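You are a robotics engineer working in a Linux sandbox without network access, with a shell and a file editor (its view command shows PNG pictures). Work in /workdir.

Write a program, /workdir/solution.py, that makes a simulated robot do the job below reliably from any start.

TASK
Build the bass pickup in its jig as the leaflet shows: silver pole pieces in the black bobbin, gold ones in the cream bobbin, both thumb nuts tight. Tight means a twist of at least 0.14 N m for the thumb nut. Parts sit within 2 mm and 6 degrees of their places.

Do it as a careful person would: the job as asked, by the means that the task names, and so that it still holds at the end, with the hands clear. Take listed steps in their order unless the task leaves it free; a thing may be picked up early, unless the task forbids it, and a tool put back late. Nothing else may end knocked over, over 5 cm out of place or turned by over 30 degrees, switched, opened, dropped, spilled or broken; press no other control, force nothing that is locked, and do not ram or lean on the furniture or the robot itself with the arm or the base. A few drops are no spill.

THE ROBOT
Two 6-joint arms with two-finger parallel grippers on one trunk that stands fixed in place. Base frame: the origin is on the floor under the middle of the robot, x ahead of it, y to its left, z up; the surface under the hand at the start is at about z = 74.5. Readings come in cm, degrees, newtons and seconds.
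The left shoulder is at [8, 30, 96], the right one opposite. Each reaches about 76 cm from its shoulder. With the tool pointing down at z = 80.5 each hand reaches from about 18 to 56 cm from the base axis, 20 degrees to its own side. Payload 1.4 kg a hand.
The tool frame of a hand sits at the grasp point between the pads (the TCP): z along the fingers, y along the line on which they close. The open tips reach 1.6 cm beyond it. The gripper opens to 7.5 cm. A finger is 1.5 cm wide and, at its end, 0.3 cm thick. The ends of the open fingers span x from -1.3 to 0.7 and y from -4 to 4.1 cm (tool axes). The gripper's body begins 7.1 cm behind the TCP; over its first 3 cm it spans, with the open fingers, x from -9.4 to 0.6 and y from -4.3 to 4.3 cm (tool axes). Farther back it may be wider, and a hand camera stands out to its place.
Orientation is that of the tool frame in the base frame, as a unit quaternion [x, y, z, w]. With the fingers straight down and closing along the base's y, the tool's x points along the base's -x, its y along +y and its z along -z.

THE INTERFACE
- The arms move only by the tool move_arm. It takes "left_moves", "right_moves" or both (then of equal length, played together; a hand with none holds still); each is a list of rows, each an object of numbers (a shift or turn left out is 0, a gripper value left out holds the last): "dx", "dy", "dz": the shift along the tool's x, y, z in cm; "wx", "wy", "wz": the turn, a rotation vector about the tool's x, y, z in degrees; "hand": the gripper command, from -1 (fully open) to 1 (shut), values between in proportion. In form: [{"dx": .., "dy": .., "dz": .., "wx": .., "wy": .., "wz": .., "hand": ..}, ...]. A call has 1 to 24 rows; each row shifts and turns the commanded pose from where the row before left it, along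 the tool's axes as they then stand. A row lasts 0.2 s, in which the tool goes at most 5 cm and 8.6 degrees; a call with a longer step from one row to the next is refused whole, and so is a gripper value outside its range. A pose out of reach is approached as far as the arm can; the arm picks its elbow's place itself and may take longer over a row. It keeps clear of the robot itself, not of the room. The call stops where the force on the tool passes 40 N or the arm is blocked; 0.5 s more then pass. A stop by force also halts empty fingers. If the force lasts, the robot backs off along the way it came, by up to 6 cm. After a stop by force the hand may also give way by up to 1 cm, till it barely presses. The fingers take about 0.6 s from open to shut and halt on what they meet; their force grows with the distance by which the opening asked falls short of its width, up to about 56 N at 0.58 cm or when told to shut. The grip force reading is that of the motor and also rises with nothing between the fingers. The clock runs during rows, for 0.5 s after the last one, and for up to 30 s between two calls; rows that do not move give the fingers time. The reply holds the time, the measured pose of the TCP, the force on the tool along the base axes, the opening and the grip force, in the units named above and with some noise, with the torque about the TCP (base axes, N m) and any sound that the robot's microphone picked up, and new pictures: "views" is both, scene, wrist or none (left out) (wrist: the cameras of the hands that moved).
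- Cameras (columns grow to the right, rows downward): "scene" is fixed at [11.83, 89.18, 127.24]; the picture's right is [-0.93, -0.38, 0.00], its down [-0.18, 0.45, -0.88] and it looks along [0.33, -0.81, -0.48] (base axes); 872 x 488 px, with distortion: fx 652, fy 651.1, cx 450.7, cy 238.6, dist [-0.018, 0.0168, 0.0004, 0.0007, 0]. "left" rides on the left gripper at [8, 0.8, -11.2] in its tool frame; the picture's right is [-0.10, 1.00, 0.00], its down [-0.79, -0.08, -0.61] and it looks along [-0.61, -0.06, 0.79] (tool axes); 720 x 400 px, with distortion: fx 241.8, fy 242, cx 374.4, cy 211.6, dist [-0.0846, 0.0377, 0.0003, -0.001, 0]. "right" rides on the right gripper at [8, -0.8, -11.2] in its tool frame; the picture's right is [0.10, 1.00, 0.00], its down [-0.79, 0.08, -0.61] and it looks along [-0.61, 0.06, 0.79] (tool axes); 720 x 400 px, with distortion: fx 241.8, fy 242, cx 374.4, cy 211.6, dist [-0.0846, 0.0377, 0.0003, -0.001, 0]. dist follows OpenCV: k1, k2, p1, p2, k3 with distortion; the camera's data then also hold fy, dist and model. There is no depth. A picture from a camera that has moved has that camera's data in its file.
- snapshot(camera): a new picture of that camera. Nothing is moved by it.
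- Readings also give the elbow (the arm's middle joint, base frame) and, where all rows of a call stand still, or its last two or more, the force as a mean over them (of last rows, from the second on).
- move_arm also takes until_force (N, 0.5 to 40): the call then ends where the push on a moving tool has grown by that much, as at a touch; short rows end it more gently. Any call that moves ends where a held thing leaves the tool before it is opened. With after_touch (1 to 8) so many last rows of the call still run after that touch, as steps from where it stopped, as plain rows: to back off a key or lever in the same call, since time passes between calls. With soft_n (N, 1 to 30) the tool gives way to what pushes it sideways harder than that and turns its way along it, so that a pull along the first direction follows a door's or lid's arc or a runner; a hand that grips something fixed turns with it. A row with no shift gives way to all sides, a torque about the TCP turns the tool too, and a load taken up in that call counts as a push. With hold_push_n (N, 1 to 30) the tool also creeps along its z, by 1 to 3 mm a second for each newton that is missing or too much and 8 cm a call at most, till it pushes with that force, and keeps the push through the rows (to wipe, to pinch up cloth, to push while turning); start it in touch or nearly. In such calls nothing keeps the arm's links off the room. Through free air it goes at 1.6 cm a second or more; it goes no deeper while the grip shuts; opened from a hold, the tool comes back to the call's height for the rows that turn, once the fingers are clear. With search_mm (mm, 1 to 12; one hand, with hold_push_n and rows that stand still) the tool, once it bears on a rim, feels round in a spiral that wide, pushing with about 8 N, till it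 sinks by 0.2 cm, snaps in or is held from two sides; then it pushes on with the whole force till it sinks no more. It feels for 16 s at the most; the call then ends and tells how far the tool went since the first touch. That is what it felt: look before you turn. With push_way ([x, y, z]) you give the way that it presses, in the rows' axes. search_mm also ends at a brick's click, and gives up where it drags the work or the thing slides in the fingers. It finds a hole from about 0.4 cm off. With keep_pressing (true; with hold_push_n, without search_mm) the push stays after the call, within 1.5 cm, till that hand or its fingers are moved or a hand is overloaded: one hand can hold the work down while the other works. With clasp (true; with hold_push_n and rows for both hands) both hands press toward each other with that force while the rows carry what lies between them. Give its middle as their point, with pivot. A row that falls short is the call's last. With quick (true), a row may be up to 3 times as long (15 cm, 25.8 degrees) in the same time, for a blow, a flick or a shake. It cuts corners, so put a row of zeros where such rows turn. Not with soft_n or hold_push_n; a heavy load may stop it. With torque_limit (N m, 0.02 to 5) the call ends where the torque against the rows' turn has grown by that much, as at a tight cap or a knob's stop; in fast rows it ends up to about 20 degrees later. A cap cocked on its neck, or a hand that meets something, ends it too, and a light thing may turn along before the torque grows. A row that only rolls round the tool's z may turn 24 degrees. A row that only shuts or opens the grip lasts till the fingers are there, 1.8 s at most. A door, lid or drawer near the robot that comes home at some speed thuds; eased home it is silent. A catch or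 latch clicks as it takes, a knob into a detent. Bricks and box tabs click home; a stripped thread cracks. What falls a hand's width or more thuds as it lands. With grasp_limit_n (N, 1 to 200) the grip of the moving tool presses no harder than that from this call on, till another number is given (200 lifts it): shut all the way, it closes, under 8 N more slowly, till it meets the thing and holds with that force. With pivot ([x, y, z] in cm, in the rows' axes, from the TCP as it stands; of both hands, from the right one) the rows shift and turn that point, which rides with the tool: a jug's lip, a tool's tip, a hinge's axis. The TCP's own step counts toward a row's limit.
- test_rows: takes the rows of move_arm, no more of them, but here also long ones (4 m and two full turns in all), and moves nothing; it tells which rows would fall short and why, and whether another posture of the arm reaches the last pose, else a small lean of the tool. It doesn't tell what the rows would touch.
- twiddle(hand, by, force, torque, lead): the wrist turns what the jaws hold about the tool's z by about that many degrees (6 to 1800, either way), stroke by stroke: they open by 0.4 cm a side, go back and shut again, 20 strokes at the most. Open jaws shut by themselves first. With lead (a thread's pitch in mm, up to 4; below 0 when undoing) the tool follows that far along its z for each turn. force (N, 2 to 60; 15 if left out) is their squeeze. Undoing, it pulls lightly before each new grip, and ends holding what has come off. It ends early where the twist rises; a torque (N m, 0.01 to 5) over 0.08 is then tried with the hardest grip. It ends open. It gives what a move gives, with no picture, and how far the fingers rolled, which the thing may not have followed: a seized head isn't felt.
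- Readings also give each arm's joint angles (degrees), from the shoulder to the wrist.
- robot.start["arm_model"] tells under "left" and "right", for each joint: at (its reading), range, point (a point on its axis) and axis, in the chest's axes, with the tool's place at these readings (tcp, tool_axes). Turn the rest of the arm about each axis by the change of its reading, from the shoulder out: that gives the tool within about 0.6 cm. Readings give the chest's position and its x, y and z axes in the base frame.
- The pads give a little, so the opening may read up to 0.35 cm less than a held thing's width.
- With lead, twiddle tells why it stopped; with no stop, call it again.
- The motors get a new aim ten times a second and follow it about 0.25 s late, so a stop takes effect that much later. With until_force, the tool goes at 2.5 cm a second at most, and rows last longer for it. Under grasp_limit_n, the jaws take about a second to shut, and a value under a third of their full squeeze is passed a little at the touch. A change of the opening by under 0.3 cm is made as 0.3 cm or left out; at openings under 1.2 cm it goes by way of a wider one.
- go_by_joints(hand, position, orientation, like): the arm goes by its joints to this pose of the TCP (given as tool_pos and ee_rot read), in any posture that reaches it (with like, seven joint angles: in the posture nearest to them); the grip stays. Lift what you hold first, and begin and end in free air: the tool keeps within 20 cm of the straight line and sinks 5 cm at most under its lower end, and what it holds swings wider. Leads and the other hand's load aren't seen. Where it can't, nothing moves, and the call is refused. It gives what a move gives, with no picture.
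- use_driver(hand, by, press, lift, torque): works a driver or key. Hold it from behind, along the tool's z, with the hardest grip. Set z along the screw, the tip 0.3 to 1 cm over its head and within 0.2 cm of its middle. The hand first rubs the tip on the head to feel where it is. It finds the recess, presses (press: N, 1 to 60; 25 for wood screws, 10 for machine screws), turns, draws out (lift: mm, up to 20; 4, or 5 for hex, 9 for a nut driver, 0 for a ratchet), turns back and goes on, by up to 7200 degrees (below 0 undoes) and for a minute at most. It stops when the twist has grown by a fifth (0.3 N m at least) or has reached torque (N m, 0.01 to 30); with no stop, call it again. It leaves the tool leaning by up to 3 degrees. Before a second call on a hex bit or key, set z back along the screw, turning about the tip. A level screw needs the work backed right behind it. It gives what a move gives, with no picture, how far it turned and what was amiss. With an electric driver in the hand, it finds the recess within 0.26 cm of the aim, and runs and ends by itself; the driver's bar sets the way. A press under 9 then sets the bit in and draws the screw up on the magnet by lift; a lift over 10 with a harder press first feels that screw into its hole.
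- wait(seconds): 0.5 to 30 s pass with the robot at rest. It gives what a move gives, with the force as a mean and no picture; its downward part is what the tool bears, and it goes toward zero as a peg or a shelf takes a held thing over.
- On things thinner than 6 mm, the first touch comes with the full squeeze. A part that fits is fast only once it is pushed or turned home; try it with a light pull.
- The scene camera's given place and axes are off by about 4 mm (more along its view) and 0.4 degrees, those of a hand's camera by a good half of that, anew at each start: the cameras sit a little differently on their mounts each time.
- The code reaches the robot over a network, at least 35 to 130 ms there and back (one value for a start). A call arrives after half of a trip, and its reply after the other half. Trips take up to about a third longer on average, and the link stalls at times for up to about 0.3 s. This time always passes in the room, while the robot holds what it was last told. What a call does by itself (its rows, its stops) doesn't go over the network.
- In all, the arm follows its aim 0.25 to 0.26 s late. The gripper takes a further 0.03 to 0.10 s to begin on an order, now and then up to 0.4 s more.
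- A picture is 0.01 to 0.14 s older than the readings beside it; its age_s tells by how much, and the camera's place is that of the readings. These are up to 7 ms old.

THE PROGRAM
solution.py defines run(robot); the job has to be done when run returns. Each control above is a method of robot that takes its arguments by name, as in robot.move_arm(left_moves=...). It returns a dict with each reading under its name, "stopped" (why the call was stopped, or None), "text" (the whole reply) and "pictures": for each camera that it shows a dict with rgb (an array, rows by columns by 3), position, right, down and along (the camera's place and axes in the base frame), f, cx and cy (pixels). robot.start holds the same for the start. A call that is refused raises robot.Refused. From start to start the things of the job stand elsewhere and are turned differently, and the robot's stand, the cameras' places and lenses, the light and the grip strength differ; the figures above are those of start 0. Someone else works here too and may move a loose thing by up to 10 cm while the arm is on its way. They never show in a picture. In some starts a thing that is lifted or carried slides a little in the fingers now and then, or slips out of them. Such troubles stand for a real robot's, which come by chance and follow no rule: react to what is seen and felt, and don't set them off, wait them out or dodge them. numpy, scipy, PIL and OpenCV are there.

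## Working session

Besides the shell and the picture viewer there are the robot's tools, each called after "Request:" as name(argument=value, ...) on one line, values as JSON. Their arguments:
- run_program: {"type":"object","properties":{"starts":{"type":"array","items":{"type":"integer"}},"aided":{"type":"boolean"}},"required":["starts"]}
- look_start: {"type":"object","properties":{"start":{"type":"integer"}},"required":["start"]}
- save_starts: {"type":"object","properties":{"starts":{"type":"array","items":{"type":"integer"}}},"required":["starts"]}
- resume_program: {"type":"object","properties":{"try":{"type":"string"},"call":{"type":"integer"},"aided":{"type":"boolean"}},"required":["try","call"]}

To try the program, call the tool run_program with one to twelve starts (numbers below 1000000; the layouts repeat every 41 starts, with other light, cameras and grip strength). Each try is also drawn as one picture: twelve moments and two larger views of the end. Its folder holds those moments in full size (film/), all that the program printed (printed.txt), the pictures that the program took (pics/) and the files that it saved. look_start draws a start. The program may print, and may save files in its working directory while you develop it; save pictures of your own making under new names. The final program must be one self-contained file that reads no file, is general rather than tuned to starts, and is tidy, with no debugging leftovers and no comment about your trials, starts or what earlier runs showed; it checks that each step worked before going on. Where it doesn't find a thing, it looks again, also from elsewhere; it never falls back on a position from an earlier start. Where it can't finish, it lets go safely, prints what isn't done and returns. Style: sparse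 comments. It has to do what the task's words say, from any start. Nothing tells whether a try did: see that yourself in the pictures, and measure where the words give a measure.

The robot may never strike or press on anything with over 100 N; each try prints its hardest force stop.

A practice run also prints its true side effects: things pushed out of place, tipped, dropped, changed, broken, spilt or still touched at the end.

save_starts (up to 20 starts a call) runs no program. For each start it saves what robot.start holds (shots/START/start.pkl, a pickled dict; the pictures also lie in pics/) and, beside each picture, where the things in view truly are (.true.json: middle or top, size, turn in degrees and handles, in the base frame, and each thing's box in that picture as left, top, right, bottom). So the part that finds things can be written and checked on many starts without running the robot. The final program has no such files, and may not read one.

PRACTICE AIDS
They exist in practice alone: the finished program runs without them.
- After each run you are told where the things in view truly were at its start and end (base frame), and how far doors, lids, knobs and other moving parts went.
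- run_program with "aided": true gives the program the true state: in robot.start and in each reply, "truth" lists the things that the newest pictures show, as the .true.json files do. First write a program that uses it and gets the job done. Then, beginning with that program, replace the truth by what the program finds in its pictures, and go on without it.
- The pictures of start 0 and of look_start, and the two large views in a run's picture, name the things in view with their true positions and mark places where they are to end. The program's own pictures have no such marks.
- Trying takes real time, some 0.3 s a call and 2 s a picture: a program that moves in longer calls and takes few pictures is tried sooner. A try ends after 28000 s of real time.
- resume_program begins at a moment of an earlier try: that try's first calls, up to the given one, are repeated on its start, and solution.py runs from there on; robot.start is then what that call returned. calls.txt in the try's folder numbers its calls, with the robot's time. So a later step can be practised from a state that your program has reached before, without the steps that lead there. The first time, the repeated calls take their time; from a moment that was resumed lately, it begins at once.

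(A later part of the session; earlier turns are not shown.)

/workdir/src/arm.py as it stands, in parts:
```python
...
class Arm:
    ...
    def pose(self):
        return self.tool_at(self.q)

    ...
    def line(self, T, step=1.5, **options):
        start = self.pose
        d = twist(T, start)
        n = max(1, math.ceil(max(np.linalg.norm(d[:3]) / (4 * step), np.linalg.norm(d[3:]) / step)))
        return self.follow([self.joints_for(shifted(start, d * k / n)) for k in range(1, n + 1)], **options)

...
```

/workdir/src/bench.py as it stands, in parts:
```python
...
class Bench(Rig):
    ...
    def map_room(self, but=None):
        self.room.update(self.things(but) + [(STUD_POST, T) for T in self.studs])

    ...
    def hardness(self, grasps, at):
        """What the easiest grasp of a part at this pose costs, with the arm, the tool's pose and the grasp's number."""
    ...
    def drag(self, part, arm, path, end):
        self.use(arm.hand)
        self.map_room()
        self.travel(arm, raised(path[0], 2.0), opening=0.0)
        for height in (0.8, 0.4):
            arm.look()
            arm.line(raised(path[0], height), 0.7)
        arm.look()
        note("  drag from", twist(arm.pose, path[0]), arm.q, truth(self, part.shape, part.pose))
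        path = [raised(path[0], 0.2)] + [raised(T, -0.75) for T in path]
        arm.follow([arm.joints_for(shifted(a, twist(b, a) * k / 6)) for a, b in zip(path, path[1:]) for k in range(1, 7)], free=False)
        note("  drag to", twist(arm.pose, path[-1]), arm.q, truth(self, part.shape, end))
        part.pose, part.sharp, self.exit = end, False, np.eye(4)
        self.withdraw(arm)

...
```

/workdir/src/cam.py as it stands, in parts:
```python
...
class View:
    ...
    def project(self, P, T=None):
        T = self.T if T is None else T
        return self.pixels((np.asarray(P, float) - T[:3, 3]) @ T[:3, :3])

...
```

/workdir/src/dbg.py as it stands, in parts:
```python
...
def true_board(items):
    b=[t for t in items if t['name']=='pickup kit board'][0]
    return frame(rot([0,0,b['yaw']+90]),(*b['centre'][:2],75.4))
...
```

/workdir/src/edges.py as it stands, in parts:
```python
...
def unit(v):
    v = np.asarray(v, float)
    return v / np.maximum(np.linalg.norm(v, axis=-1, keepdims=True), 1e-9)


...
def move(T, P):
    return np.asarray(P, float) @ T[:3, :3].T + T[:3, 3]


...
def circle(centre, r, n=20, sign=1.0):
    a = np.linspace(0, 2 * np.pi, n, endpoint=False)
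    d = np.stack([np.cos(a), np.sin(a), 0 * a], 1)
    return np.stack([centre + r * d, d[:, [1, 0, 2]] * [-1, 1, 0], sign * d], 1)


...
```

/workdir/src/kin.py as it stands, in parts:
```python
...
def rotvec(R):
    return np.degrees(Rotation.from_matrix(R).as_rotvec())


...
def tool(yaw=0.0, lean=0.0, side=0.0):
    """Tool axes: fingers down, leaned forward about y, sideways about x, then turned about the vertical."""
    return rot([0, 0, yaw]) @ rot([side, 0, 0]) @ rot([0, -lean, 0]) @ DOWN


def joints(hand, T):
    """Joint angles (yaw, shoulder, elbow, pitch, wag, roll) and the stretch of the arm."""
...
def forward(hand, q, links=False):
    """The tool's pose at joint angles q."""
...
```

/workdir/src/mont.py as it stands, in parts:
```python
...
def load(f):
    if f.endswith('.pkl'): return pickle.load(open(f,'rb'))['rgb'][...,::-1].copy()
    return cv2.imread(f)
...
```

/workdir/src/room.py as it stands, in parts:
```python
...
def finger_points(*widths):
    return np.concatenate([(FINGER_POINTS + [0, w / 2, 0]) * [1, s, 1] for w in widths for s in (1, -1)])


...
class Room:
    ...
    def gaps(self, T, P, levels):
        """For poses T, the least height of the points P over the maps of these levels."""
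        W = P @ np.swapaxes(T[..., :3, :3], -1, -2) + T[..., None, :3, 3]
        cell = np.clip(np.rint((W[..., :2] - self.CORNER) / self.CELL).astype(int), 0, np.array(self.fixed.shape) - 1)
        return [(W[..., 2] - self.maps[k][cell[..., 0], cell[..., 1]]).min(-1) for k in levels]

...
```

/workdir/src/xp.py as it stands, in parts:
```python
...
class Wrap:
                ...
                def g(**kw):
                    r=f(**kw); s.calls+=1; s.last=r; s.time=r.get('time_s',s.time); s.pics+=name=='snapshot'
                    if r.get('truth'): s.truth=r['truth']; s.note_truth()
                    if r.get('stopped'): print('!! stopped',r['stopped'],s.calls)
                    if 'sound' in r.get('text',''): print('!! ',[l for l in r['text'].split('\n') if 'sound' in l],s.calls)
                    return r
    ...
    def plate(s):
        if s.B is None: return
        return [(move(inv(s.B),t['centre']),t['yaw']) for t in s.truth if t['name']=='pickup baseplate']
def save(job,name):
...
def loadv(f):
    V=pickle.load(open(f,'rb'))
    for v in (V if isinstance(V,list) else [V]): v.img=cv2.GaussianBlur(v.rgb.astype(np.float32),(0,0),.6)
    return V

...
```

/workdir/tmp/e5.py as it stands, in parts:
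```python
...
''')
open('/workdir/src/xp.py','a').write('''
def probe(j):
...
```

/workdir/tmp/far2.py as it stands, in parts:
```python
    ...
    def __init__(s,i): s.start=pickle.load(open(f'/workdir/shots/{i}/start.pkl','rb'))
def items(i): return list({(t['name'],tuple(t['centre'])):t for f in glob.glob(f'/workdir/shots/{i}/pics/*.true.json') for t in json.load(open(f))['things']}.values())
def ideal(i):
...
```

```bash
cd /workdir/tmp; cat > why.py <<'E'
from far2 import *
for i in (4,6,18,19,23,25,27,29,33,38,13,24):
    j=ideal(i)
    for p in j.parts:
        if p.pose is None or p.shape not in (BOBBIN,COVER): continue
        j.map_room(p); g=GRASPS[p.shape.name]
        c=j.hardness(g,p.pose)[0]
        if c<4.5: continue
        b=move(j.board,p.pose[:3,3]); s=min((1,-1),key=lambda s:np.linalg.norm(b[:2]-(6,s*30))); v=b[:2]-(6,s*30); arm=j.arms['left' if s>0 else 'right']
        ax=(j.board@p.pose)[:2,1]; a=np.degrees(np.arccos(abs(unit(ax)@unit(v))))
        print(i,p.shape.name,p.pose[:3,3].round(1),'r %.1f axis-radial %.0f tilt %.0f hard %.1f'%(np.linalg.norm(v),a,np.degrees(np.arccos(abs(p.pose[2,2]))),c))
        T=(p.pose@g.alike[:,None]@g.poses).reshape(-1,4,4); W=np.tile(g.widths,len(g.alike)); ok=T[:,2,2]<-.3; T,W=T[ok],W[ok]
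        q,st=joints(arm.hand,j.board@T); spare=np.minimum(q-JOINT_LOW,JOINT_HIGH-q)[:,[0,1,3,4,5]].min(1)
        for w in np.unique(W):
            k=np.flatnonzero((W==w)&(spare>-10)); k=k[np.argsort(st[k])][:2]
            for n in k: print('     w',w,'lean %.0f'%np.degrees(np.arccos(-T[n,2,2])),q[n].round(),'stretch %.1f'%st[n],'tight %.2f body %.2f'%(j.room.gaps(T[n],finger_points(w,w+.7),[0])[0],j.room.gaps(T[n],BODY_POINTS,[2])[0]))
E
python why.py
```

```text
4 cover [  8.9 -15.    1. ] r 65.5 axis-radial 26 tilt 0 hard 6.1
     w 4.7 lean 55 [ 7. 79. 30. 51. 52. 66.] stretch 56.5 tight 1.65 body 0.24
     w 4.7 lean 55 [ 9. 80. 30. 48. 52. 62.] stretch 56.9 tight 1.65 body 0.24
     w 5.35 lean 52 [ 25.  62.  71.  -0. -25. -21.] stretch 45.4 tight 0.90 body -2.03
     w 5.35 lean 52 [ 24.  65.  64.   3. -25. -21.] stretch 46.7 tight 0.90 body -2.03
4 bobbin [15.4  9.6 -0.3] r 70.6 axis-radial 78 tilt 0 hard 14.0
     w 2.2 lean 52 [ -6.  81.  30.  63. -52. -82.] stretch 66.6 tight -0.11 body -2.73
     w 2.2 lean 52 [ -4.  81.  30.  64. -52. -84.] stretch 66.7 tight -0.11 body -2.73
     w 4.7 lean 55 [-15.  83.  31.  11.  11.   8.] stretch 51.0 tight 0.85 body -3.76
     w 4.7 lean 50 [-15.  82.  30.  18.  10.   9.] stretch 52.6 tight 0.85 body -2.40
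6 bobbin [11.7  3.6  0.6] r 70.3 axis-radial 50 tilt 0 hard 14.0
     w 2.2 lean 45 [ -8.  84.  30.  42. -39. 125.] stretch 55.1 tight 0.30 body 1.36
     w 2.2 lean 52 [-12.  81.  30.  36. -44. -47.] stretch 56.0 tight 0.30 body -0.43
     w 4.7 lean 55 [-29.  82.  30.  24.  37.  32.] stretch 54.6 tight 0.85 body -3.24
     w 4.7 lean 50 [-28.  80.  30.  30.  34.  34.] stretch 55.9 tight 0.85 body -1.88
18 bobbin [ 9.7 10.9  0.6] r 67.6 axis-radial 43 tilt 0 hard 14.0
     w 2.2 lean 52 [-31.  81.  30.  30.  39.  39.] stretch 51.3 tight 0.30 body -0.43
     w 2.2 lean 52 [-30.  81.  30.  29.  38.  37.] stretch 52.1 tight 0.30 body -2.48
     w 4.7 lean 55 [-13.  81.  30.  30. -42. -40.] stretch 53.5 tight 0.85 body -0.56
     w 4.7 lean 50 [-14.  80.  30.  35. -39. -42.] stretch 54.7 tight 0.85 body 0.80
19 bobbin [14.3 15.6  0.3] r 65.7 axis-radial 73 tilt 35 hard 14.0
     w 2.2 lean 60 [ -5.  86.  30.  93. -55.  97.] stretch 70.9 tight -3.52 body -7.25
     w 2.2 lean 60 [ -3.  86.  30.  95. -54.  95.] stretch 70.9 tight -3.52 body -7.25
     w 4.7 lean 20 [-17.  77.  30.  54.   6.  16.] stretch 60.4 tight 1.32 body 3.79
     w 4.7 lean 15 [-17.  77.  30.  59.   4.  17.] stretch 62.5 tight 1.02 body 1.47
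23 bobbin [15.5  3.4 -0.3] r 72.3 axis-radial 76 tilt 0 hard 14.0
     w 2.2 lean 53 [-11.  81.  30.  59. -52. -77.] stretch 67.4 tight -0.11 body -3.73
     w 2.2 lean 53 [-10.  81.  30.  61. -52. -79.] stretch 67.4 tight 0.30 body -3.98
     w 4.7 lean 55 [-20.  84.  30.  12.  14.  10.] stretch 52.9 tight 0.85 body -5.06
     w 4.7 lean 50 [-20.  82.  30.  19.  13.  11.] stretch 54.5 tight 0.85 body -3.70
25 bobbin [8.2 9.8 0.6] r 69.7 axis-radial 64 tilt 0 hard 14.0
     w 2.2 lean 52 [ -33.   84.   30.   53.   51. -106.] stretch 59.9 tight -2.38 body -1.47
     w 2.2 lean 52 [ -32.   84.   30.   51.   51. -108.] stretch 60.0 tight -2.38 body -1.47
     w 4.7 lean 55 [-12.  83.  30.  17. -25. -19.] stretch 51.5 tight 0.85 body -1.36
     w 4.7 lean 50 [-12.  81.  30.  23. -23. -21.] stretch 53.0 tight 0.85 body 0.00
27 bobbin [11.2 -0.9  0.6] r 66.4 axis-radial 32 tilt 0 hard 14.0
     w 2.2 lean 52 [ 34.  67.  60.   8. -31. -27.] stretch 47.5 tight 0.30 body -2.58
     w 2.2 lean 52 [ 33.  71.  53.  11. -30. -26.] stretch 48.6 tight 0.30 body -1.38
     w 4.7 lean 55 [16. 81. 30. 41. 49. 54.] stretch 55.4 tight 0.85 body -2.64
     w 4.7 lean 50 [18. 79. 30. 45. 45. 56.] stretch 56.3 tight 0.85 body -1.28
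29 cover [ 11.9 -17.5   1. ] r 70.8 axis-radial 78 tilt 0 hard 14.0
     w 4.7 lean 55 [ 3. 76. 42.  8. 12.  8.] stretch 50.1 tight 1.65 body -0.56
     w 4.7 lean 50 [ 4. 80. 30. 20. 11.  9.] stretch 51.7 tight 1.65 body 0.80
     w 5.35 lean 52 [ 13.  80.  30.  64. -52. -82.] stretch 66.8 tight 0.90 body -0.11
     w 5.35 lean 52 [ 14.  80.  30.  65. -52. -84.] stretch 66.8 tight 0.90 body -0.36
29 bobbin [14.3 17.7  0.4] r 74.8 axis-radial 83 tilt 23 hard 14.0
     w 2.2 lean 51 [ -4.  85.  30.  92. -45.  85.] stretch 80.2 tight -0.35 body -6.34
     w 2.2 lean 44 [ -5.  84.  30.  91. -38.  87.] stretch 80.2 tight -0.23 body -5.97
     w 4.7 lean 32 [-13.  78.  30.  40.   2.   7.] stretch 63.9 tight 1.39 body 5.27
     w 4.7 lean 27 [-13.  78.  30.  45.   2.   7.] stretch 66.0 tight 1.42 body 6.57
33 cover [12.4 -4.9  1. ] r 70.5 axis-radial 57 tilt 0 hard 14.0
     w 4.7 lean 55 [ 28.  81.  30.  21. -32. -25.] stretch 52.5 tight 1.65 body -2.44
     w 4.7 lean 50 [ 27.  80.  30.  27. -29. -27.] stretch 53.9 tight 1.65 body -1.08
     w 5.35 lean 52 [   5.   84.   30.   45.   49. -117.] stretch 57.4 tight 0.90 body 1.81
     w 5.35 lean 52 [   7.   84.   30.   43.   49. -119.] stretch 57.7 tight 0.90 body 1.81
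33 bobbin [14.7 13.3  0.3] r 70.2 axis-radial 82 tilt 37 hard 14.0
     w 4.7 lean 18 [-14.  77.  30.  55.   2.   7.] stretch 65.6 tight 0.62 body 1.30
     w 4.7 lean 13 [-14.  77.  30.  60.   2.   7.] stretch 67.8 tight -1.51 body -1.05
38 bobbin [12.7  2.9  0.6] r 67.3 axis-radial 58 tilt 0 hard 14.0
     w 2.2 lean 52 [   8.   85.   30.   47.   50. -114.] stretch 55.1 tight 0.30 body -0.25
     w 2.2 lean 52 [   9.   85.   30.   45.   50. -116.] stretch 55.3 tight 0.30 body -0.25
     w 4.7 lean 55 [ 31.  76.  43.  12. -30. -24.] stretch 49.9 tight 0.85 body -3.24
     w 4.7 lean 50 [ 30.  81.  30.  26. -27. -26.] stretch 51.4 tight 0.85 body -1.88
13 bobbin [12.8  9.8  0.6] r 61.7 axis-radial 51 tilt 0 hard 5.2
     w 2.2 lean 53 [ -7.  68.  66.  20. -47. 123.] stretch 46.4 tight 0.30 body 1.21
     w 2.2 lean 45 [ -8.  69.  61.  28. -41. 121.] stretch 47.3 tight 0.30 body 1.36
     w 4.7 lean 55 [-32.  63.  69.   4.  37.  32.] stretch 45.8 tight 0.85 body -3.24
     w 4.7 lean 50 [-31.  65.  62.  14.  34.  34.] stretch 47.2 tight 0.85 body -1.88
24 bobbin [12.4  9.   0.6] r 67.8 axis-radial 25 tilt 0 hard 7.4
     w 2.2 lean 53 [ -7.  68.  59.   5. -25. -21.] stretch 47.6 tight 0.30 body -0.43
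     w 2.2 lean 53 [ -8.  72.  51.   8. -24. -20.] stretch 48.9 tight 0.30 body -0.43
     w 4.7 lean 55 [-23.  80.  30.  49.  52.  64.] stretch 59.0 tight 0.85 body -3.24
     w 4.7 lean 50 [-22.  79.  30.  52.  47.  65.] stretch 59.7 tight 0.85 body -1.88
```

```bash
cd /workdir/tmp; cat > dragstat.py <<'E'
import sys,re; sys.path.insert(0,'/workdir/src')
from job import *
num=r'[-\d.e]+'
for s in (4,25,29,36):
    L=[l for l in open(f'/workdir/runs/058_start{s}/log.txt') if 'drag' in l]
    rows=[]
    for k,l in enumerate(L):
        if l.startswith('  drag from') and k+2<len(L) and L[k+2].startswith('drag'):
            f=lambda t:[np.array(x.replace(',',' ').split(),float) for x in re.findall(r'\[([-\d\s.,e]+)\]',t)]
            a=f(L[k-1]); b=f(l); c=f(L[k+1]); n=f(L[k+2])
            hand='right' if 'right' in L[k-1] else 'left'
            T=forward(hand,b[1]); g=-T[2,:3]; plan=(a[1]-a[0])[:2]; moved=(n[0]-a[0])[:2]
            way=unit((forward(hand,c[1])-T)[:3,3]*[1,1,0])
            rows.append((g[0],g[1],g[2],*(way@T[:3,:3]),np.linalg.norm(plan),np.linalg.norm(moved),*b[0][3:6]))
    print(s); 
    for r in sorted(rows)[::-1][:14]: print('  g %.2f %.2f %.2f way %.2f %.2f %.2f plan %.1f moved %.1f off %.2f %.2f %.2f'%r)
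E
python dragstat.py
```

```text
4
  g 0.59 0.50 0.63 way -0.76 0.60 0.23 plan 13.5 moved 13.5 off 0.00 -0.09 0.41
  g 0.37 -0.73 0.58 way 0.92 0.20 -0.33 plan 1.5 moved 0.5 off -0.01 -0.10 0.36
  g 0.37 -0.73 0.58 way 0.90 0.13 -0.41 plan 2.0 moved 29.1 off 0.02 -0.03 0.51
  g 0.37 -0.73 0.58 way 0.93 0.27 -0.25 plan 2.5 moved 1.7 off 0.00 -0.09 0.56
  g 0.37 -0.73 0.58 way 0.91 0.16 -0.37 plan 1.5 moved 0.7 off 0.06 -0.04 0.47
  g 0.26 0.74 0.62 way -0.33 0.68 -0.66 plan 15.8 moved 3.1 off 0.08 -0.01 0.65
  g 0.17 -0.79 0.58 way 0.84 -0.20 -0.51 plan 2.4 moved 1.9 off -0.10 0.08 0.29
  g 0.07 0.77 0.63 way -0.51 0.57 -0.65 plan 13.3 moved 0.3 off 0.06 -0.09 0.29
  g 0.06 0.82 0.58 way -1.00 0.02 0.08 plan 6.0 moved 0.8 off 0.00 -0.07 0.34
  g 0.06 0.82 0.58 way -1.00 0.00 0.10 plan 7.5 moved 0.8 off -0.10 -0.14 0.25
  g -0.04 -0.77 0.64 way 0.84 -0.38 -0.40 plan 7.5 moved 0.4 off -0.14 0.02 0.02
  g -0.04 -0.81 0.58 way 0.81 -0.37 -0.46 plan 6.5 moved 0.5 off -0.02 -0.07 0.46
  g -0.04 -0.77 0.64 way 0.85 -0.36 -0.38 plan 7.5 moved 0.6 off -0.14 -0.09 0.23
  g -0.04 -0.77 0.64 way 0.84 -0.37 -0.39 plan 7.5 moved 0.5 off -0.03 -0.02 0.30
25
  g 0.70 0.02 0.71 way 0.54 0.64 -0.55 plan 1.7 moved 0.4 off 0.01 -0.09 0.45
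  g 0.68 0.19 0.71 way 0.73 -0.18 -0.66 plan 2.2 moved 0.4 off -0.16 -0.16 0.19
  g 0.66 0.01 0.75 way 0.72 0.27 -0.64 plan 1.3 moved 0.3 off 0.12 -0.02 0.89
  g 0.66 0.01 0.75 way 0.50 0.74 -0.45 plan 4.8 moved 2.5 off 0.05 -0.04 0.56
  g 0.66 0.01 0.75 way 0.72 -0.28 -0.63 plan 1.3 moved 0.3 off 0.06 -0.03 0.50
  g 0.62 -0.36 0.70 way 0.65 -0.27 -0.71 plan 3.1 moved 0.7 off 0.11 -0.12 0.76
  g 0.62 -0.35 0.71 way 0.51 -0.50 -0.70 plan 3.0 moved 0.4 off -0.01 -0.01 0.21
  g 0.61 0.01 0.79 way 0.76 0.29 -0.59 plan 1.3 moved 0.3 off 0.16 -0.23 0.67
  g 0.61 0.01 0.79 way 0.78 0.16 -0.60 plan 1.3 moved 0.3 off 0.24 -0.06 0.65
  g 0.61 0.01 0.79 way 0.77 -0.26 -0.59 plan 1.3 moved 0.3 off 0.17 -0.02 0.70
  g 0.60 0.01 0.80 way 0.10 0.99 -0.09 plan 1.5 moved 0.2 off 0.12 0.04 0.68
  g 0.60 0.01 0.80 way 0.26 -0.95 -0.19 plan 1.4 moved 0.3 off 0.03 0.02 0.58
  g 0.60 0.01 0.80 way 0.21 -0.97 -0.14 plan 1.4 moved 0.1 off -0.06 -0.01 0.28
  g 0.51 -0.51 0.70 way 0.83 0.05 -0.56 plan 15.9 moved 1.2 off 0.18 -0.02 0.60
29
  g 0.69 -0.20 0.70 way 0.72 0.08 -0.69 plan 17.5 moved 16.4 off -0.11 -0.07 0.30
  g 0.43 0.73 0.53 way -0.44 0.68 -0.59 plan 3.3 moved 1.2 off 0.14 -0.02 0.37
  g 0.38 -0.01 0.93 way 0.55 -0.80 -0.23 plan 1.4 moved 0.4 off -0.04 0.09 0.42
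  g 0.37 -0.00 0.93 way 0.24 0.97 -0.09 plan 1.1 moved 0.7 off -0.09 0.12 0.34
  g 0.01 0.88 0.48 way -1.00 -0.02 0.07 plan 8.5 moved 0.8 off -0.12 0.06 0.13
  g 0.01 0.88 0.48 way -1.00 -0.04 0.09 plan 7.5 moved 4.1 off -0.10 -0.00 0.18
  g 0.01 0.88 0.48 way -0.99 -0.07 0.15 plan 2.5 moved 0.7 off -0.10 -0.04 0.27
  g 0.01 0.88 0.47 way -0.99 -0.04 0.10 plan 2.5 moved 0.5 off 0.00 0.04 0.50
  g 0.01 0.88 0.48 way -0.99 -0.07 0.15 plan 1.5 moved 0.2 off -0.16 0.00 0.24
  g 0.01 0.88 0.48 way -1.00 -0.02 0.06 plan 9.0 moved 0.5 off -0.14 0.03 0.26
  g 0.01 0.88 0.47 way -1.00 -0.02 0.05 plan 2.5 moved 0.3 off 0.08 0.05 0.61
  g 0.01 0.88 0.48 way -1.00 -0.02 0.04 plan 6.5 moved 0.7 off -0.02 0.00 0.27
  g 0.01 0.89 0.46 way -0.98 0.09 -0.16 plan 2.3 moved 0.4 off 0.10 0.06 0.56
  g 0.01 0.88 0.48 way -1.00 -0.04 0.09 plan 3.5 moved 0.8 off -0.07 -0.03 0.42
36
```

```bash
cd /workdir; sed -n 1,135p src/shapes.py; grep -n "^[A-Z_, ]* = " src/board.py
```

```text
from arm import *
from scipy.spatial import ConvexHull


class Prism:
    """An upright prism with a rounded rectangle for its section."""

    def __init__(self, hx, hy, r, z0, z1, bevel=0.0, step=0.3):
        self.core, self.r, self.z0, self.z1, self.bevel = np.array([hx - r, hy - r]), r, z0, z1, bevel
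        P, N, n = [], [], max(2, round(r * 1.57 / min(step, 0.45 * r)))
        corners = self.core * [(1, 1), (-1, 1), (-1, -1), (1, -1), (1, 1)]
        for k in range(4):
            for a in np.pi / 2 * (k + (np.arange(n) + 0.5) / n):
                N.append((math.cos(a), math.sin(a)))
                P.append(corners[k])
            m = round(np.linalg.norm(corners[k + 1] - corners[k]) / step)
            for t in (np.arange(m) + 0.5) / max(m, 1):
                N.append((-math.sin(np.pi / 2 * k), math.cos(np.pi / 2 * k)))
                P.append(corners[k] + t * (corners[k + 1] - corners[k]))
        self.normal = np.c_[N, np.zeros(len(N))]
        self.rim = np.c_[P, np.zeros(len(N))] + r * self.normal
        self.points = np.concatenate([self.rim + [0, 0, z0], self.rim + [0, 0, z1]])

    def across(self, P):
        d = np.abs(P[..., :2]) - self.core
        return np.linalg.norm(np.maximum(d, 0), axis=-1) + np.minimum(d.max(-1), 0) - self.r

    def distance(self, P):
        a, b = self.across(P), np.maximum(self.z0 - P[..., 2], P[..., 2] - self.z1)
        return np.hypot(np.maximum(a, 0), np.maximum(b, 0)) + np.minimum(np.maximum(a, b), 0)

    def outline(self, eye, creases=False):
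        """The silhouette, and with creases the rim between the side and the end that faces the eye."""
        facing = ((eye - self.rim) * self.normal).sum(1) > 0
        along = self.normal[:, [1, 0, 2]] * [-1, 1, 0]
        out = []
        for z, s in ((self.z0, -1), (self.z1, 1)):
            rim, slant = self.rim + [0, 0, z], unit(self.normal + [0, 0, s])
            grazing = unit(np.cross(along, eye - rim))
            grazing *= np.sign((grazing * slant).sum(1))[:, None]
            core = rim - self.bevel * (self.normal + [0, 0, s])
            on = facing != ((eye[2] - z) * s > 0)
            out.append(np.stack([core + self.bevel * grazing, along, slant], 1)[on])
            if creases and unit(eye - [0, 0, z])[2] * s > 0.25:
                out.append(np.stack([core + self.bevel * self.normal, along, self.normal], 1)[facing & ~on])
        if self.z1 - self.z0 > 0.5:
            for corner in np.unique(self.core * [(1, 1), (-1, 1), (-1, -1), (1, -1)], axis=0):
                d = eye[:2] - corner
                for s in (1, -1):
                    a = math.atan2(d[1], d[0]) + s * math.acos(self.r / max(np.linalg.norm(d), self.r))
                    n = np.array([math.cos(a), math.sin(a)])
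                    if (n * corner >= 0).all():
                        p = corner + self.r * n
                        out.append(segment((*p, self.z0), (*p, self.z1), (*n, 0), 0.2))
        return np.concatenate(out)

    def skin(self, step):
        """Points of the surface, each with its outward normal times its share of the area."""
        half, height = self.core + self.r, self.z1 - self.z0
        n = np.maximum(np.round(2 * half / step), 3)
        cap = lattice(*((np.arange(k) + 0.5) / k * 2 * h - h for k, h in zip(n, half)))
        cap = cap[self.across(cap) < 0]
        area = (4 * half.prod() - (4 - np.pi) * self.r ** 2) / len(cap)
        rows = [(*p, z, 0, 0, s * area) for p in cap for z, s in ((self.z0, -1), (self.z1, 1))]
        gap = np.linalg.norm(np.roll(self.rim, 1, 0) - np.roll(self.rim, -1, 0), axis=1) / 2
        along, levels = np.cumsum(gap), max(1, round(height / step))
        count = max(8, round(along[-1] / step))
        for level in range(levels):
            for k in np.searchsorted(along, (np.arange(count) + 0.25 + level % 2 / 2) / count * along[-1]):
                rows.append((*self.rim[k, :2], self.z0 + (level + 0.5) / levels * height, *self.normal[k] * along[-1] * height / count / levels))
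        return np.array(rows)

    def hides(self, eye, P):
        d = unit(eye - P)
        dz = np.where(np.abs(d[:, 2]) < 1e-6, 1e-6, d[:, 2])
        t = np.sort(np.clip((np.array([self.z0 + 0.01, self.z1 - 0.01]) - P[:, 2:]) / dz[:, None], 0, 2 * (self.core.max() + self.r) + 1), 1)
        steps = t[:, :1] + (t[:, 1:] - t[:, :1]) * np.linspace(0, 1, 8)
        return (t[:, 1] > t[:, 0]) & (self.across(P[:, None] + steps[..., None] * d[:, None]).min(1) < -0.02)


class Shape:
    def __init__(self, name, solids, holes=(), creases=False, details=None):
        self.name, self.solids, self.details = name, solids, details or solids
        self.holes = [(circle(c, r, 12, -1), np.sign(side)) for c, r, side in holes]
        self.creases = creases
        self.points = np.concatenate([s.points for s in solids])
        self.size = np.ptp(self.points, axis=0)
        self.radius = np.linalg.norm(self.points, axis=1).max()
        skin = np.concatenate([s.skin(0.3 + 0.08 * self.radius) for s in solids])
        self.skin = skin[np.min([s.distance(skin[:, :3] + 0.05 * unit(skin[:, 3:])) for s in solids], 0) > 0]

    def distance(self, P):
        return np.min([s.distance(P) for s in self.solids], 0)

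    def edges(self, eye):
        """The edges that an eye at this place sees."""
        E = [s.outline(eye, self.creases and k == 0) for k, s in enumerate(self.details)]
        E += [h for h, side in self.holes if unit(eye - h[0, 0])[2] * side > 0.25]
        E = np.concatenate(E)
        if len(self.details) > 1:
            E = E[~np.any([s.hides(eye, E[:, 0]) for s in self.details], 0)]
        return E


HOLE_ROW, ROW, STUD = (-2.85, -0.95, 0.95, 2.85), 1.19, 6.05
POLE = Shape("pole", [Prism(0.46, 0.46, 0.46, -1.1, 1.1, 0.14)], creases=True)
NUT = Shape("nut", [Prism(1.06, 1.06, 1.06, 0.51, 1.5, 0.04), Prism(0.48, 0.48, 0.48, -1.24, 0.51), Prism(0.72, 0.72, 0.72, -1.49, -1.24)],
            [((0, 0, -1.49), 0.2, -1)], creases=True)
BOBBIN = Shape("bobbin", [Prism(1.1, 4.41, 0.6, -0.65, 0.65)], [((0, y, 0.64 * s), 0.48, s) for y in HOLE_ROW for s in (1, -1)],
               details=[Prism(1.1, 4.41, 0.6, 0.47, 0.64), Prism(1.1, 4.41, 0.6, -0.64, -0.47), Prism(1.02, 4.33, 0.7, -0.47, 0.47)])
COVER = Shape("cover", [Prism(2.7, 4.88, 0.2, -1.0, 1.08, 0.05), Prism(0.9, 6.9, 0.22, -1.0, -0.74)],
              [((x, y, 1.08), 0.51, 1) for y in HOLE_ROW for x in (ROW, -ROW)] + [((0, y, -0.74), 0.26, 1) for y in (STUD, -STUD)])
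STUD_POST = Shape("stud", [Prism(0.2, 0.2, 0.2, -0.65, 0.65, 0.08)])
RAILS_AT = Shape("rails", [Prism(2.5, 4.6, 0.05, -0.1, 0.38)]), frame(None, (0, 0, PLATE))


def hull_planes(points):
    return np.unique(ConvexHull(points).equations.round(4), axis=0)


FINGER_SOLID = np.array([(x, y, z) for x, t, z in ((0.65, 0.3, 1.6), (-0.6, 0.3, 1.6), (-1.9, 0.4, 0), (0.7, 1.7, -4.2), (0.7, 2.7, -6.5),
                                                    (-3.9, 0.6, -2.3), (-9.4, 1.5, -5.5), (-9.4, 2.7, -7)) for y in (0, t)])
FINGER_PLANES = hull_planes(np.r_[FINGER, FINGER[3:] + [0, 0.25, 0], [(0.8, 2.8, -6.5), (0.8, 0.3, -6.5), (-9, 0.3, -6.5)]])
BODY_PLANES = hull_planes([(x, y, z) for x in (-9.4, 0.8) for y in (-6.6, 6.6) for z in (-6.0, -10.0)])


def behind(planes, eye, P, grow=0.0):
    """Whether the convex solid lies between the eye and each point."""
    a, b = planes[:, :3] @ eye + planes[:, 3] - grow, P @ planes[:, :3].T + planes[:, 3] - grow
    t = a / np.where(np.abs(a - b) < 1e-9, 1e-9, a - b)
    near, far = np.where(a > b, t, 0).max(1), np.where(a < b, t, 1).min(1)
    return (np.maximum(near, 0) < np.minimum(far, 1)) & ~((a > 0) & (b > 0)).any(1)


def behind_hand(tool_pose, width, eye, P, grow=0.08):
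4:FELT_HEIGHT, TABLE, PLATE = 75.4, -0.9, 2.3
5:BOARD = ((-13.5, -31.0, TABLE), (13.5, 31.0, 0.0))
6:RACKS = [((-7.5, 11.5, 0.0), (-4.5, 28.5, 0.8)), ((-7.5, -29.1, 0.0), (-4.5, -11.5, 0.8))]
7:JIG, JIG_RIM = ((-4.41, -8.52, 0.0), (4.41, 8.52, 2.05)), ((-4.02, -8.03, 1.6), (4.02, 8.03, PLATE))
8:FELT, LABEL = ((-13.09, -30.6, -0.2), (13.09, 30.6, 0.0)), rectangle(-13.02, -11.19, -7.5, 7.5, 0.0)
9:RACK_HOLES = np.concatenate([circle((-6.0, s * (14 + 4.2 * k), 0.8), 0.516, 10) for s in (1, -1) for k in range(4)])
15:    E = np.concatenate([box_outline(eye, *FELT, 0.0, 0.6) * [[1], [1], [-1]], LABEL, box_outline(eye, *RACKS[0]), box_outline(eye, *RACKS[1]),
18:    E = E[~np.any([hits_box(eye, beyond, lo, hi, 5) for lo, hi in RACKS + [JIG, JIG_RIM]], 0)]
53:            J = np.stack([misses(x + d) - e for d in 0.01 * np.eye(7)], 1) / 0.01
55:            H = J.T @ (J * w[:, None]) + prior
88:    B = view.given @ inv(view.T)
```

```bash
cd /workdir/tmp; cat > shirt.py <<'E'
import sys,glob; sys.path.insert(0,'/workdir/src')
from xp import *
last=None
for f in sorted(glob.glob('/workdir/runs/058_start4/v*.view')):
    v=pickle.load(open(f,'rb'))[0]
    s=[t for t in v.truth if 'shirt' in t['name']]
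    if s and (last is None or np.linalg.norm(np.subtract(s[0]['centre'],last))>.05):
        last=s[0]['centre']; print(f[-9:],s[0]['centre'],s[0].get('size'),v.hand,v.tool[:3,3].round(1),v.q.round())
E
python shirt.py; ../lg 058_start4 "" 150 2>/dev/null | tail -3; cd ..; ./lg 058_start4 "drag|found|refit|route" 150 | tail -22; du -sh runs; df -h /workdir | tail -1
```

```text
0018.view [61.2, 55.8, 78.0] None left [-17.3  14.6  11.7] [-16.  44.  71.  73.   1.  -1.]
0436.view [61.1, 55.8, 78.0] None left [-0.4 36.7  8.7] [ 14.  53.  61.  41. -14. -31.]
0454.view [55.0, 52.2, 77.7] None left [-2.5 36.5  8.8] [ 13.  50.  65.  42.  -4. -16.]
0472.view [54.9, 52.2, 77.6] None left [-3.8 35.   8.8] [ 13.  54.  57.  59. -20. -63.]
  refit bobbin share 0.02 [-0.04  0.02  1.09 -0.15  0.04 -0.  ] [138] TRUE[ 0.21 -0.09 -0.08] t0 y-35 #522
Trying again: the bobbin is not where it was
<<< cream bobbin False call 523 t 1096 cpu 367 14:06
route bobbin [13.99 37.65 -0.23] left cost inf direct inf start inf to [0.91 0.5  4.06] [ 0.17 -0.05  0.98] G [ 41.  41. -83.] [0.   0.95 3.81]
drag bobbin [13.99 37.65 -0.23] gain 17.4 ('left', array([-1.81, 36.89, -0.26]), np.float64(-81.0), array([ 8.73, 71.48, 58.92,  0.92, 17.95, 85.55]))
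  drag from [ 0.08 -0.37 -0.01  0.08 -0.01  0.65] [ 9.03 70.8  59.29  0.99 18.01 85.5 ] TRUE[-0.09 -0.05 -0.07] t0 y14 #448
  drag to [ 0.14  0.09  0.28 -0.09  0.17 -0.12] [ 12.02  46.02 119.59 -33.8   18.5   85.7 ] TRUE[12.71  0.51 -0.04] t0 y3 #451
found bobbin [10.97 37.48 -0.23] [0.04 0.01 1.  ] 0.95 TRUE[-0.07 -0.08 -0.07] t0 y3 #456
found bobbin [10.89 37.48 -0.21] [0.02 0.   1.  ] 0.95 TRUE[ 0.01 -0.08 -0.09] t0 y3 #460
route bobbin [10.89 37.48 -0.21] left cost 7.8 direct 7.8 start 6.1 to [0.91 0.5  4.06] [ 0.17 -0.05  0.98] G [  0. -50.   0.] [-0.74  0.    1.78]
drag bobbin [10.89 37.48 -0.21] gain 5.4 ('left', array([-3.  , 34.84, -0.24]), np.float64(106.0), array([ 9.13, 65.77, 65.54,  4.19, 16.94, 71.56]))
  drag from [-0.    0.26  0.07 -0.08  0.01  0.39] [ 9.23 65.23 65.56  5.04 16.91 71.59] TRUE[ 0.01 -0.08 -0.09] t0 y3 #466
  drag to [ 0.28 -1.65  0.09  0.65  0.01  0.63] [  9.79  42.15 118.1  -26.09  17.39  72.  ] TRUE[ 1.    0.56 -0.06] t0 y-35 #469
found bobbin [-2.03 35.44 -0.26] [ 0.04 -0.03  1.  ] 0.74 TRUE[ 0.03 -0.04 -0.04] t0 y-35 #474
route bobbin [-2.03 35.44 -0.26] left cost 5.9 direct 5.9 start 2.2 to [0.91 0.5  4.06] [ 0.17 -0.05  0.98] G [  0. -45.   0.] [-0.67  0.    1.84]
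  refit bobbin share 0.02 [-0.03  0.02  0.17 -0.19 -0.01 -0.  ] [227] TRUE[ 0.21 -0.03 -0.04] t0 y-35 #476
found bobbin [-2.07 35.45 -0.2 ] [ 0.04 -0.02  1.  ] 0.94 TRUE[ 0.07 -0.05 -0.1 ] t0 y-35 #489
route bobbin [-2.07 35.45 -0.2 ] left cost 3.2 direct 3.2 start 1.6 to [0.89 0.51 4.06] [ 0.17 -0.05  0.98] G [  0. -50.   0.] [-0.74  0.    1.78]
  refit bobbin share 0.02 [-0.02  0.02  0.96  0.09  0.36 -0.  ] [153] TRUE[-0.03 -0.41 -0.1 ] t0 y-35 #491
found bobbin [-2.02 35.44 -0.24] [ 0.05 -0.03  1.  ] 0.79 TRUE[ 0.02 -0.04 -0.06] t0 y-35 #505
route bobbin [-2.02 35.44 -0.24] left cost 4.4 direct 4.4 start 2.7 to [0.89 0.53 4.06] [ 0.17 -0.05  0.98] G [  0. -50.   0.] [-0.74  0.    1.78]
  refit bobbin share 0.02 [-0.   -0.02 -0.39 -0.09 -0.24  0.  ] [145] TRUE[ 0.12  0.2  -0.06] t0 y-35 #507
found bobbin [-2.06 35.45 -0.22] [ 0.05 -0.03  1.  ] 0.93 TRUE[ 0.06 -0.05 -0.08] t0 y-35 #520
route bobbin [-2.06 35.45 -0.22] left cost 5.4 direct 5.4 start 3.7 to [0.9  0.53 4.06] [ 0.17 -0.05  0.98] G [  0. -50.   0.] [-0.74  0.    1.78]
  refit bobbin share 0.02 [-0.04  0.02  1.09 -0.15  0.04 -0.  ] [138] TRUE[ 0.21 -0.09 -0.08] t0 y-35 #522
7.5G	runs
/dev/vda        252G  9.3G   72G  12% /
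```

```bash
cd /workdir/tmp; cat sv.py; cat ../src/dbg.py; sed -n 135,210p ../src/shapes.py; python sv.py 058_start4 "(-2,35.4,-0.25)" 130 3 476 491 507 472 436 454
```

```text
import sys; sys.path.insert(0,'/workdir/src')
from xp import *
# sv.py run centre half cols calls...
run=sys.argv[1]; c=eval(sys.argv[2]); half=float(sys.argv[3]); cols=int(sys.argv[4])
mont([overlay(loadv('/workdir/runs/%s/v%04d.view'%(run,int(k)))[0],[],c,half,1320//cols if cols>2 else 500,raw=True) for k in sys.argv[5:]],cols,labels=sys.argv[5:])
from shapes import *
from mont import *
np.set_printoptions(precision=2,suppress=True,linewidth=220)
def overlay(view,items,centre,half=3.0,size=240,others=(),g=.7,raw=False):
    """zoomed crop round a world point with the model edges drawn"""
    c=view.project(np.array(centre,float)); r=half*view.f[0]/np.linalg.norm(np.array(centre)-view.T[:3,3]); k=size/(2*r)
    M=np.array([[k,0,size/2-k*c[0]],[0,k,size/2-k*c[1]]])
    im=cv2.warpAffine(view.rgb[...,::-1],M,(size,size),flags=cv2.INTER_CUBIC); im=(255*(im/255.)**g).astype(np.uint8)
    if not raw:
      for shape,T in items:
        for a in visible_edges(shape,T,view,others)[1]:
            p=M@np.r_[a,1]
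            if abs(p).max()<2000: cv2.circle(im,tuple(np.int32(p*8)),8,(255,0,255),-1,cv2.LINE_AA,3)
    return im
def ang(T):
    return np.r_[T[:3,3],rotvec(T[:3,:3])]
SH={'wound bobbin':BOBBIN,'pole piece':POLE,'thumb nut':NUT,'bass pickup cover':COVER}
def true_board(items):
    b=[t for t in items if t['name']=='pickup kit board'][0]
    return frame(rot([0,0,b['yaw']+90]),(*b['centre'][:2],75.4))
def truth_of(V):
    seen={}; B=true_board([t for v in V for t in v.truth])
    for v in V:
        for t in v.truth:
            if t['name'] in SH:
                c=np.array(t['centre']); k=[k for k in seen if k[0]==t['name'] and np.linalg.norm(np.array(k[1])-c)<.8]
                seen[k[0] if k else (t['name'],tuple(c))]=t
    return [(SH[t['name']],move(inv(B),t['centre']),t['tilt']) for t in seen.values()]
def behind_hand(tool_pose, width, eye, P, grow=0.08):
    back = inv(tool_pose)
    eye, P = move(back, eye), move(back, P)
    hidden = behind(BODY_PLANES, eye, P)
    for s in (1, -1):
        hidden |= behind(FINGER_PLANES, eye * [1, s, 1] - [0, width / 2, 0], P * [1, s, 1] - [0, width / 2, 0], grow)
    return hidden


def visible_edges(shape, T, view, others=()):
    eye = view.T[:3, 3]
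    E = shape.edges(move(inv(T), eye))
    W = np.stack([move(T, E[:, 0]), E[:, 1] @ T[:3, :3].T, E[:, 2] @ T[:3, :3].T], 1)
    uv, n, ok = in_picture(view, W)
    for tool_pose, width in view.hands:
        ok &= ~behind_hand(tool_pose, width, eye, W[:, 0])
    for lo, hi in RACKS + [BOARD, JIG]:
        ok &= ~hits_box(eye, W[:, 0] + [0, 0, 0.1], lo, hi)
    for other, at in others:
        back = inv(at)
        for solid in other.solids:
            ok &= ~solid.hides(move(back, eye), move(back, W[:, 0]))
    return E[ok, 0], uv[ok], n[ok]


def edge_scores(shape, poses, views, others=()):
    """How well each pose lies on edges in the views; the first pose decides which edges are in sight."""
    total = np.zeros(len(poses))
    for view in views:
        P, _, n = visible_edges(shape, poses[0], view, others)
        if len(P):
            every = slice(None, None, 1 + len(P) // 120)
            uv, n = view.project(np.float32(placed(poses, P[every]))), 1.3 * n[every]
            step = np.linalg.norm(view.sample(view.img, uv + n) - view.sample(view.img, uv - n), axis=-1)
            total += (step / (step + 15)).mean(1) * len(P)
    return total


def fit_part(shape, T, spread, views, reach, others=()):
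    """Moves a part's pose onto its edges in the views. Gives the pose, its covariance and the share of edges found.

    The spread is over turns and shifts along the outer axes; reach is how far off the pose may be, in cm.
    """
    prior, x, share = np.linalg.inv(spread), np.zeros(6), 0.0
    H = prior
    for r in [r for r in (1.0, 0.65, 0.42, 0.28, 0.18) if r < 1.25 * reach] + [0.12, 0.1]:
        found, total = [], 0
        for view in views:
            P, uv, n = visible_edges(shape, shifted(T, x), view, others)
            if len(P):
                pixels = max(1.5, r * view.f[0] / np.linalg.norm(T[:3, 3] - view.T[:3, 3]))
                off, contrast = seek(view, uv, n, pixels, least=5.0)
                on = contrast > 0
                found.append((view, P[on], (uv + off[:, None] * n)[on], n[on], contrast[on] / (contrast[on] + 10), pixels))
                total += len(P)
        if sum(len(f[1]) for f in found) < 6:
            return shifted(T, x), spread, 0.0

        def misses(x):
            at = shifted(T, x)
            return np.concatenate([((view.project(move(at, P)) - q) * n).sum(1) for view, P, q, n, _, _ in found])

        trust = np.concatenate([f[4] for f in found])
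        pixels = np.concatenate([np.full(len(f[1]), f[5]) for f in found])
        for scale in (0.6, 0.35, 0.25):
            e = misses(x)
            J = np.stack([misses(x + d) - e for d in 0.002 * np.eye(6)], 1) / 0.002
            w = trust / (1 + (e / (scale * pixels)) ** 2) / np.maximum(1.0, pixels / 2)
            H = J.T @ (J * w[:, None]) + prior
            x = x - np.linalg.solve(H, J.T @ (w * e) + prior @ x)
        share = (trust * np.exp(-(misses(x) / 0.7) ** 2)).sum() / total
    return shifted(T, x), np.linalg.inv(H), share
```

View /workdir/tmp/m.png

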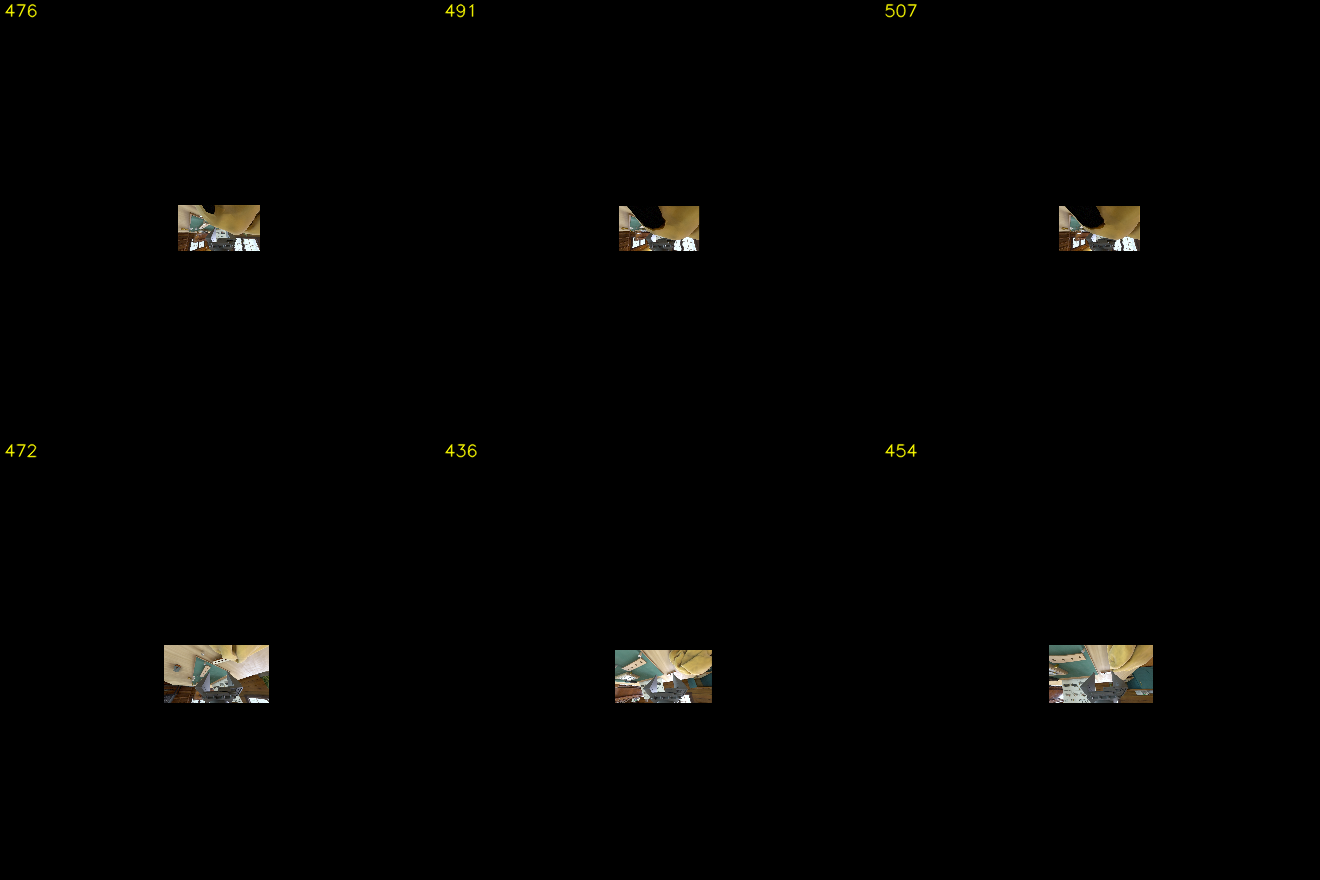

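```bash
cd /workdir/tmp; cat > shirt2.py <<'E'
import sys,glob; sys.path.insert(0,'/workdir/src')
from xp import *
out=[]
for k in (436,18):
    v=loadv('/workdir/runs/058_start4/v%04d.view'%k)[0]
    X,Y=np.meshgrid(np.arange(25,-25,-.1),np.arange(70,25,-.1),indexing='ij')
    uv=v.project(np.stack([X,Y,0*X+TABLE],-1).reshape(-1,3)).reshape(*X.shape,2).astype(np.float32)
    im=cv2.remap(v.rgb[...,::-1],uv[...,0],uv[...,1],cv2.INTER_LINEAR)
    for x in range(-20,25,10): cv2.line(im,(0,int((25-x)*10)),(449,int((25-x)*10)),(255,0,0)); cv2.putText(im,'x%d'%x,(0,int((25-x)*10)),0,.4,(255,0,0))
    for y in range(30,70,10): cv2.line(im,(int((70-y)*10),0),(int((70-y)*10),499),(255,0,0)); cv2.putText(im,'y%d'%y,(int((70-y)*10),12),0,.4,(255,0,0))
    cv2.circle(im,(180,240),120,(0,0,255)); out.append(im); print(v.T[:3,3])
cv2.imwrite('m.png',np.hstack(out))
print([t for t in v.truth if 'shirt' in t['name']])
import json
for i in range(41):
    it=[t for f in glob.glob(f'/workdir/shots/{i}/pics/*.true.json') for t in json.load(open(f))['things']]
    b=[t for t in it if t['name'] in('pickup baseplate','pickup kit board')]
    if not b: continue
    B=true_board([dict(b[0],name='pickup kit board')])
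    o={t['name'][:14]:(move(inv(B),t['centre']).round(1).tolist(),round(t.get('yaw',0)-rotvec(B[:3,:3])[2])) for t in it if 'shirt' in t['name'] or 'leaflet' in t['name']}
    if i<41 and o: print(i,o)
E
python shirt2.py
```

```text
[-12.36  41.42  14.78]
[-23.93  17.3   23.92]
[{'name': 'yellow band t-shirt', 'centre': [61.2, 55.8, 78.0], 'corners': [[58.1, 44.9, 74.7], [70.3, 58.4, 79.0], [61.0, 65.4, 79.0], [49.7, 57.7, 74.9]], 'top_z': 84.2, 'own_corners': [[65.4, 58.4, 74.6], [61.5, 54.7, 74.6], [49.9, 58.5, 74.6], [58.2, 59.4, 74.6]], 'lies_open': 0.16, 'neck': [58.0, 57.9, 80.3]}]
0 {'yellow band t-': ([1.7, 50.8, 2.6], 0)}
1 {'pickup leaflet': ([28.5, 0.1, 12.4], -90)}
14 {'yellow band t-': ([1.7, 50.8, 2.6], 0)}
17 {'yellow band t-': ([1.7, 50.8, 2.6], 0)}
28 {'pickup leaflet': ([28.7, 0.4, 12.4], -92)}
31 {'yellow band t-': ([1.7, 50.8, 2.6], 0)}
35 {'pickup leaflet': ([26.8, 0.8, 12.4], -87)}
37 {'yellow band t-': ([1.7, 50.8, 2.6], 0)}
```

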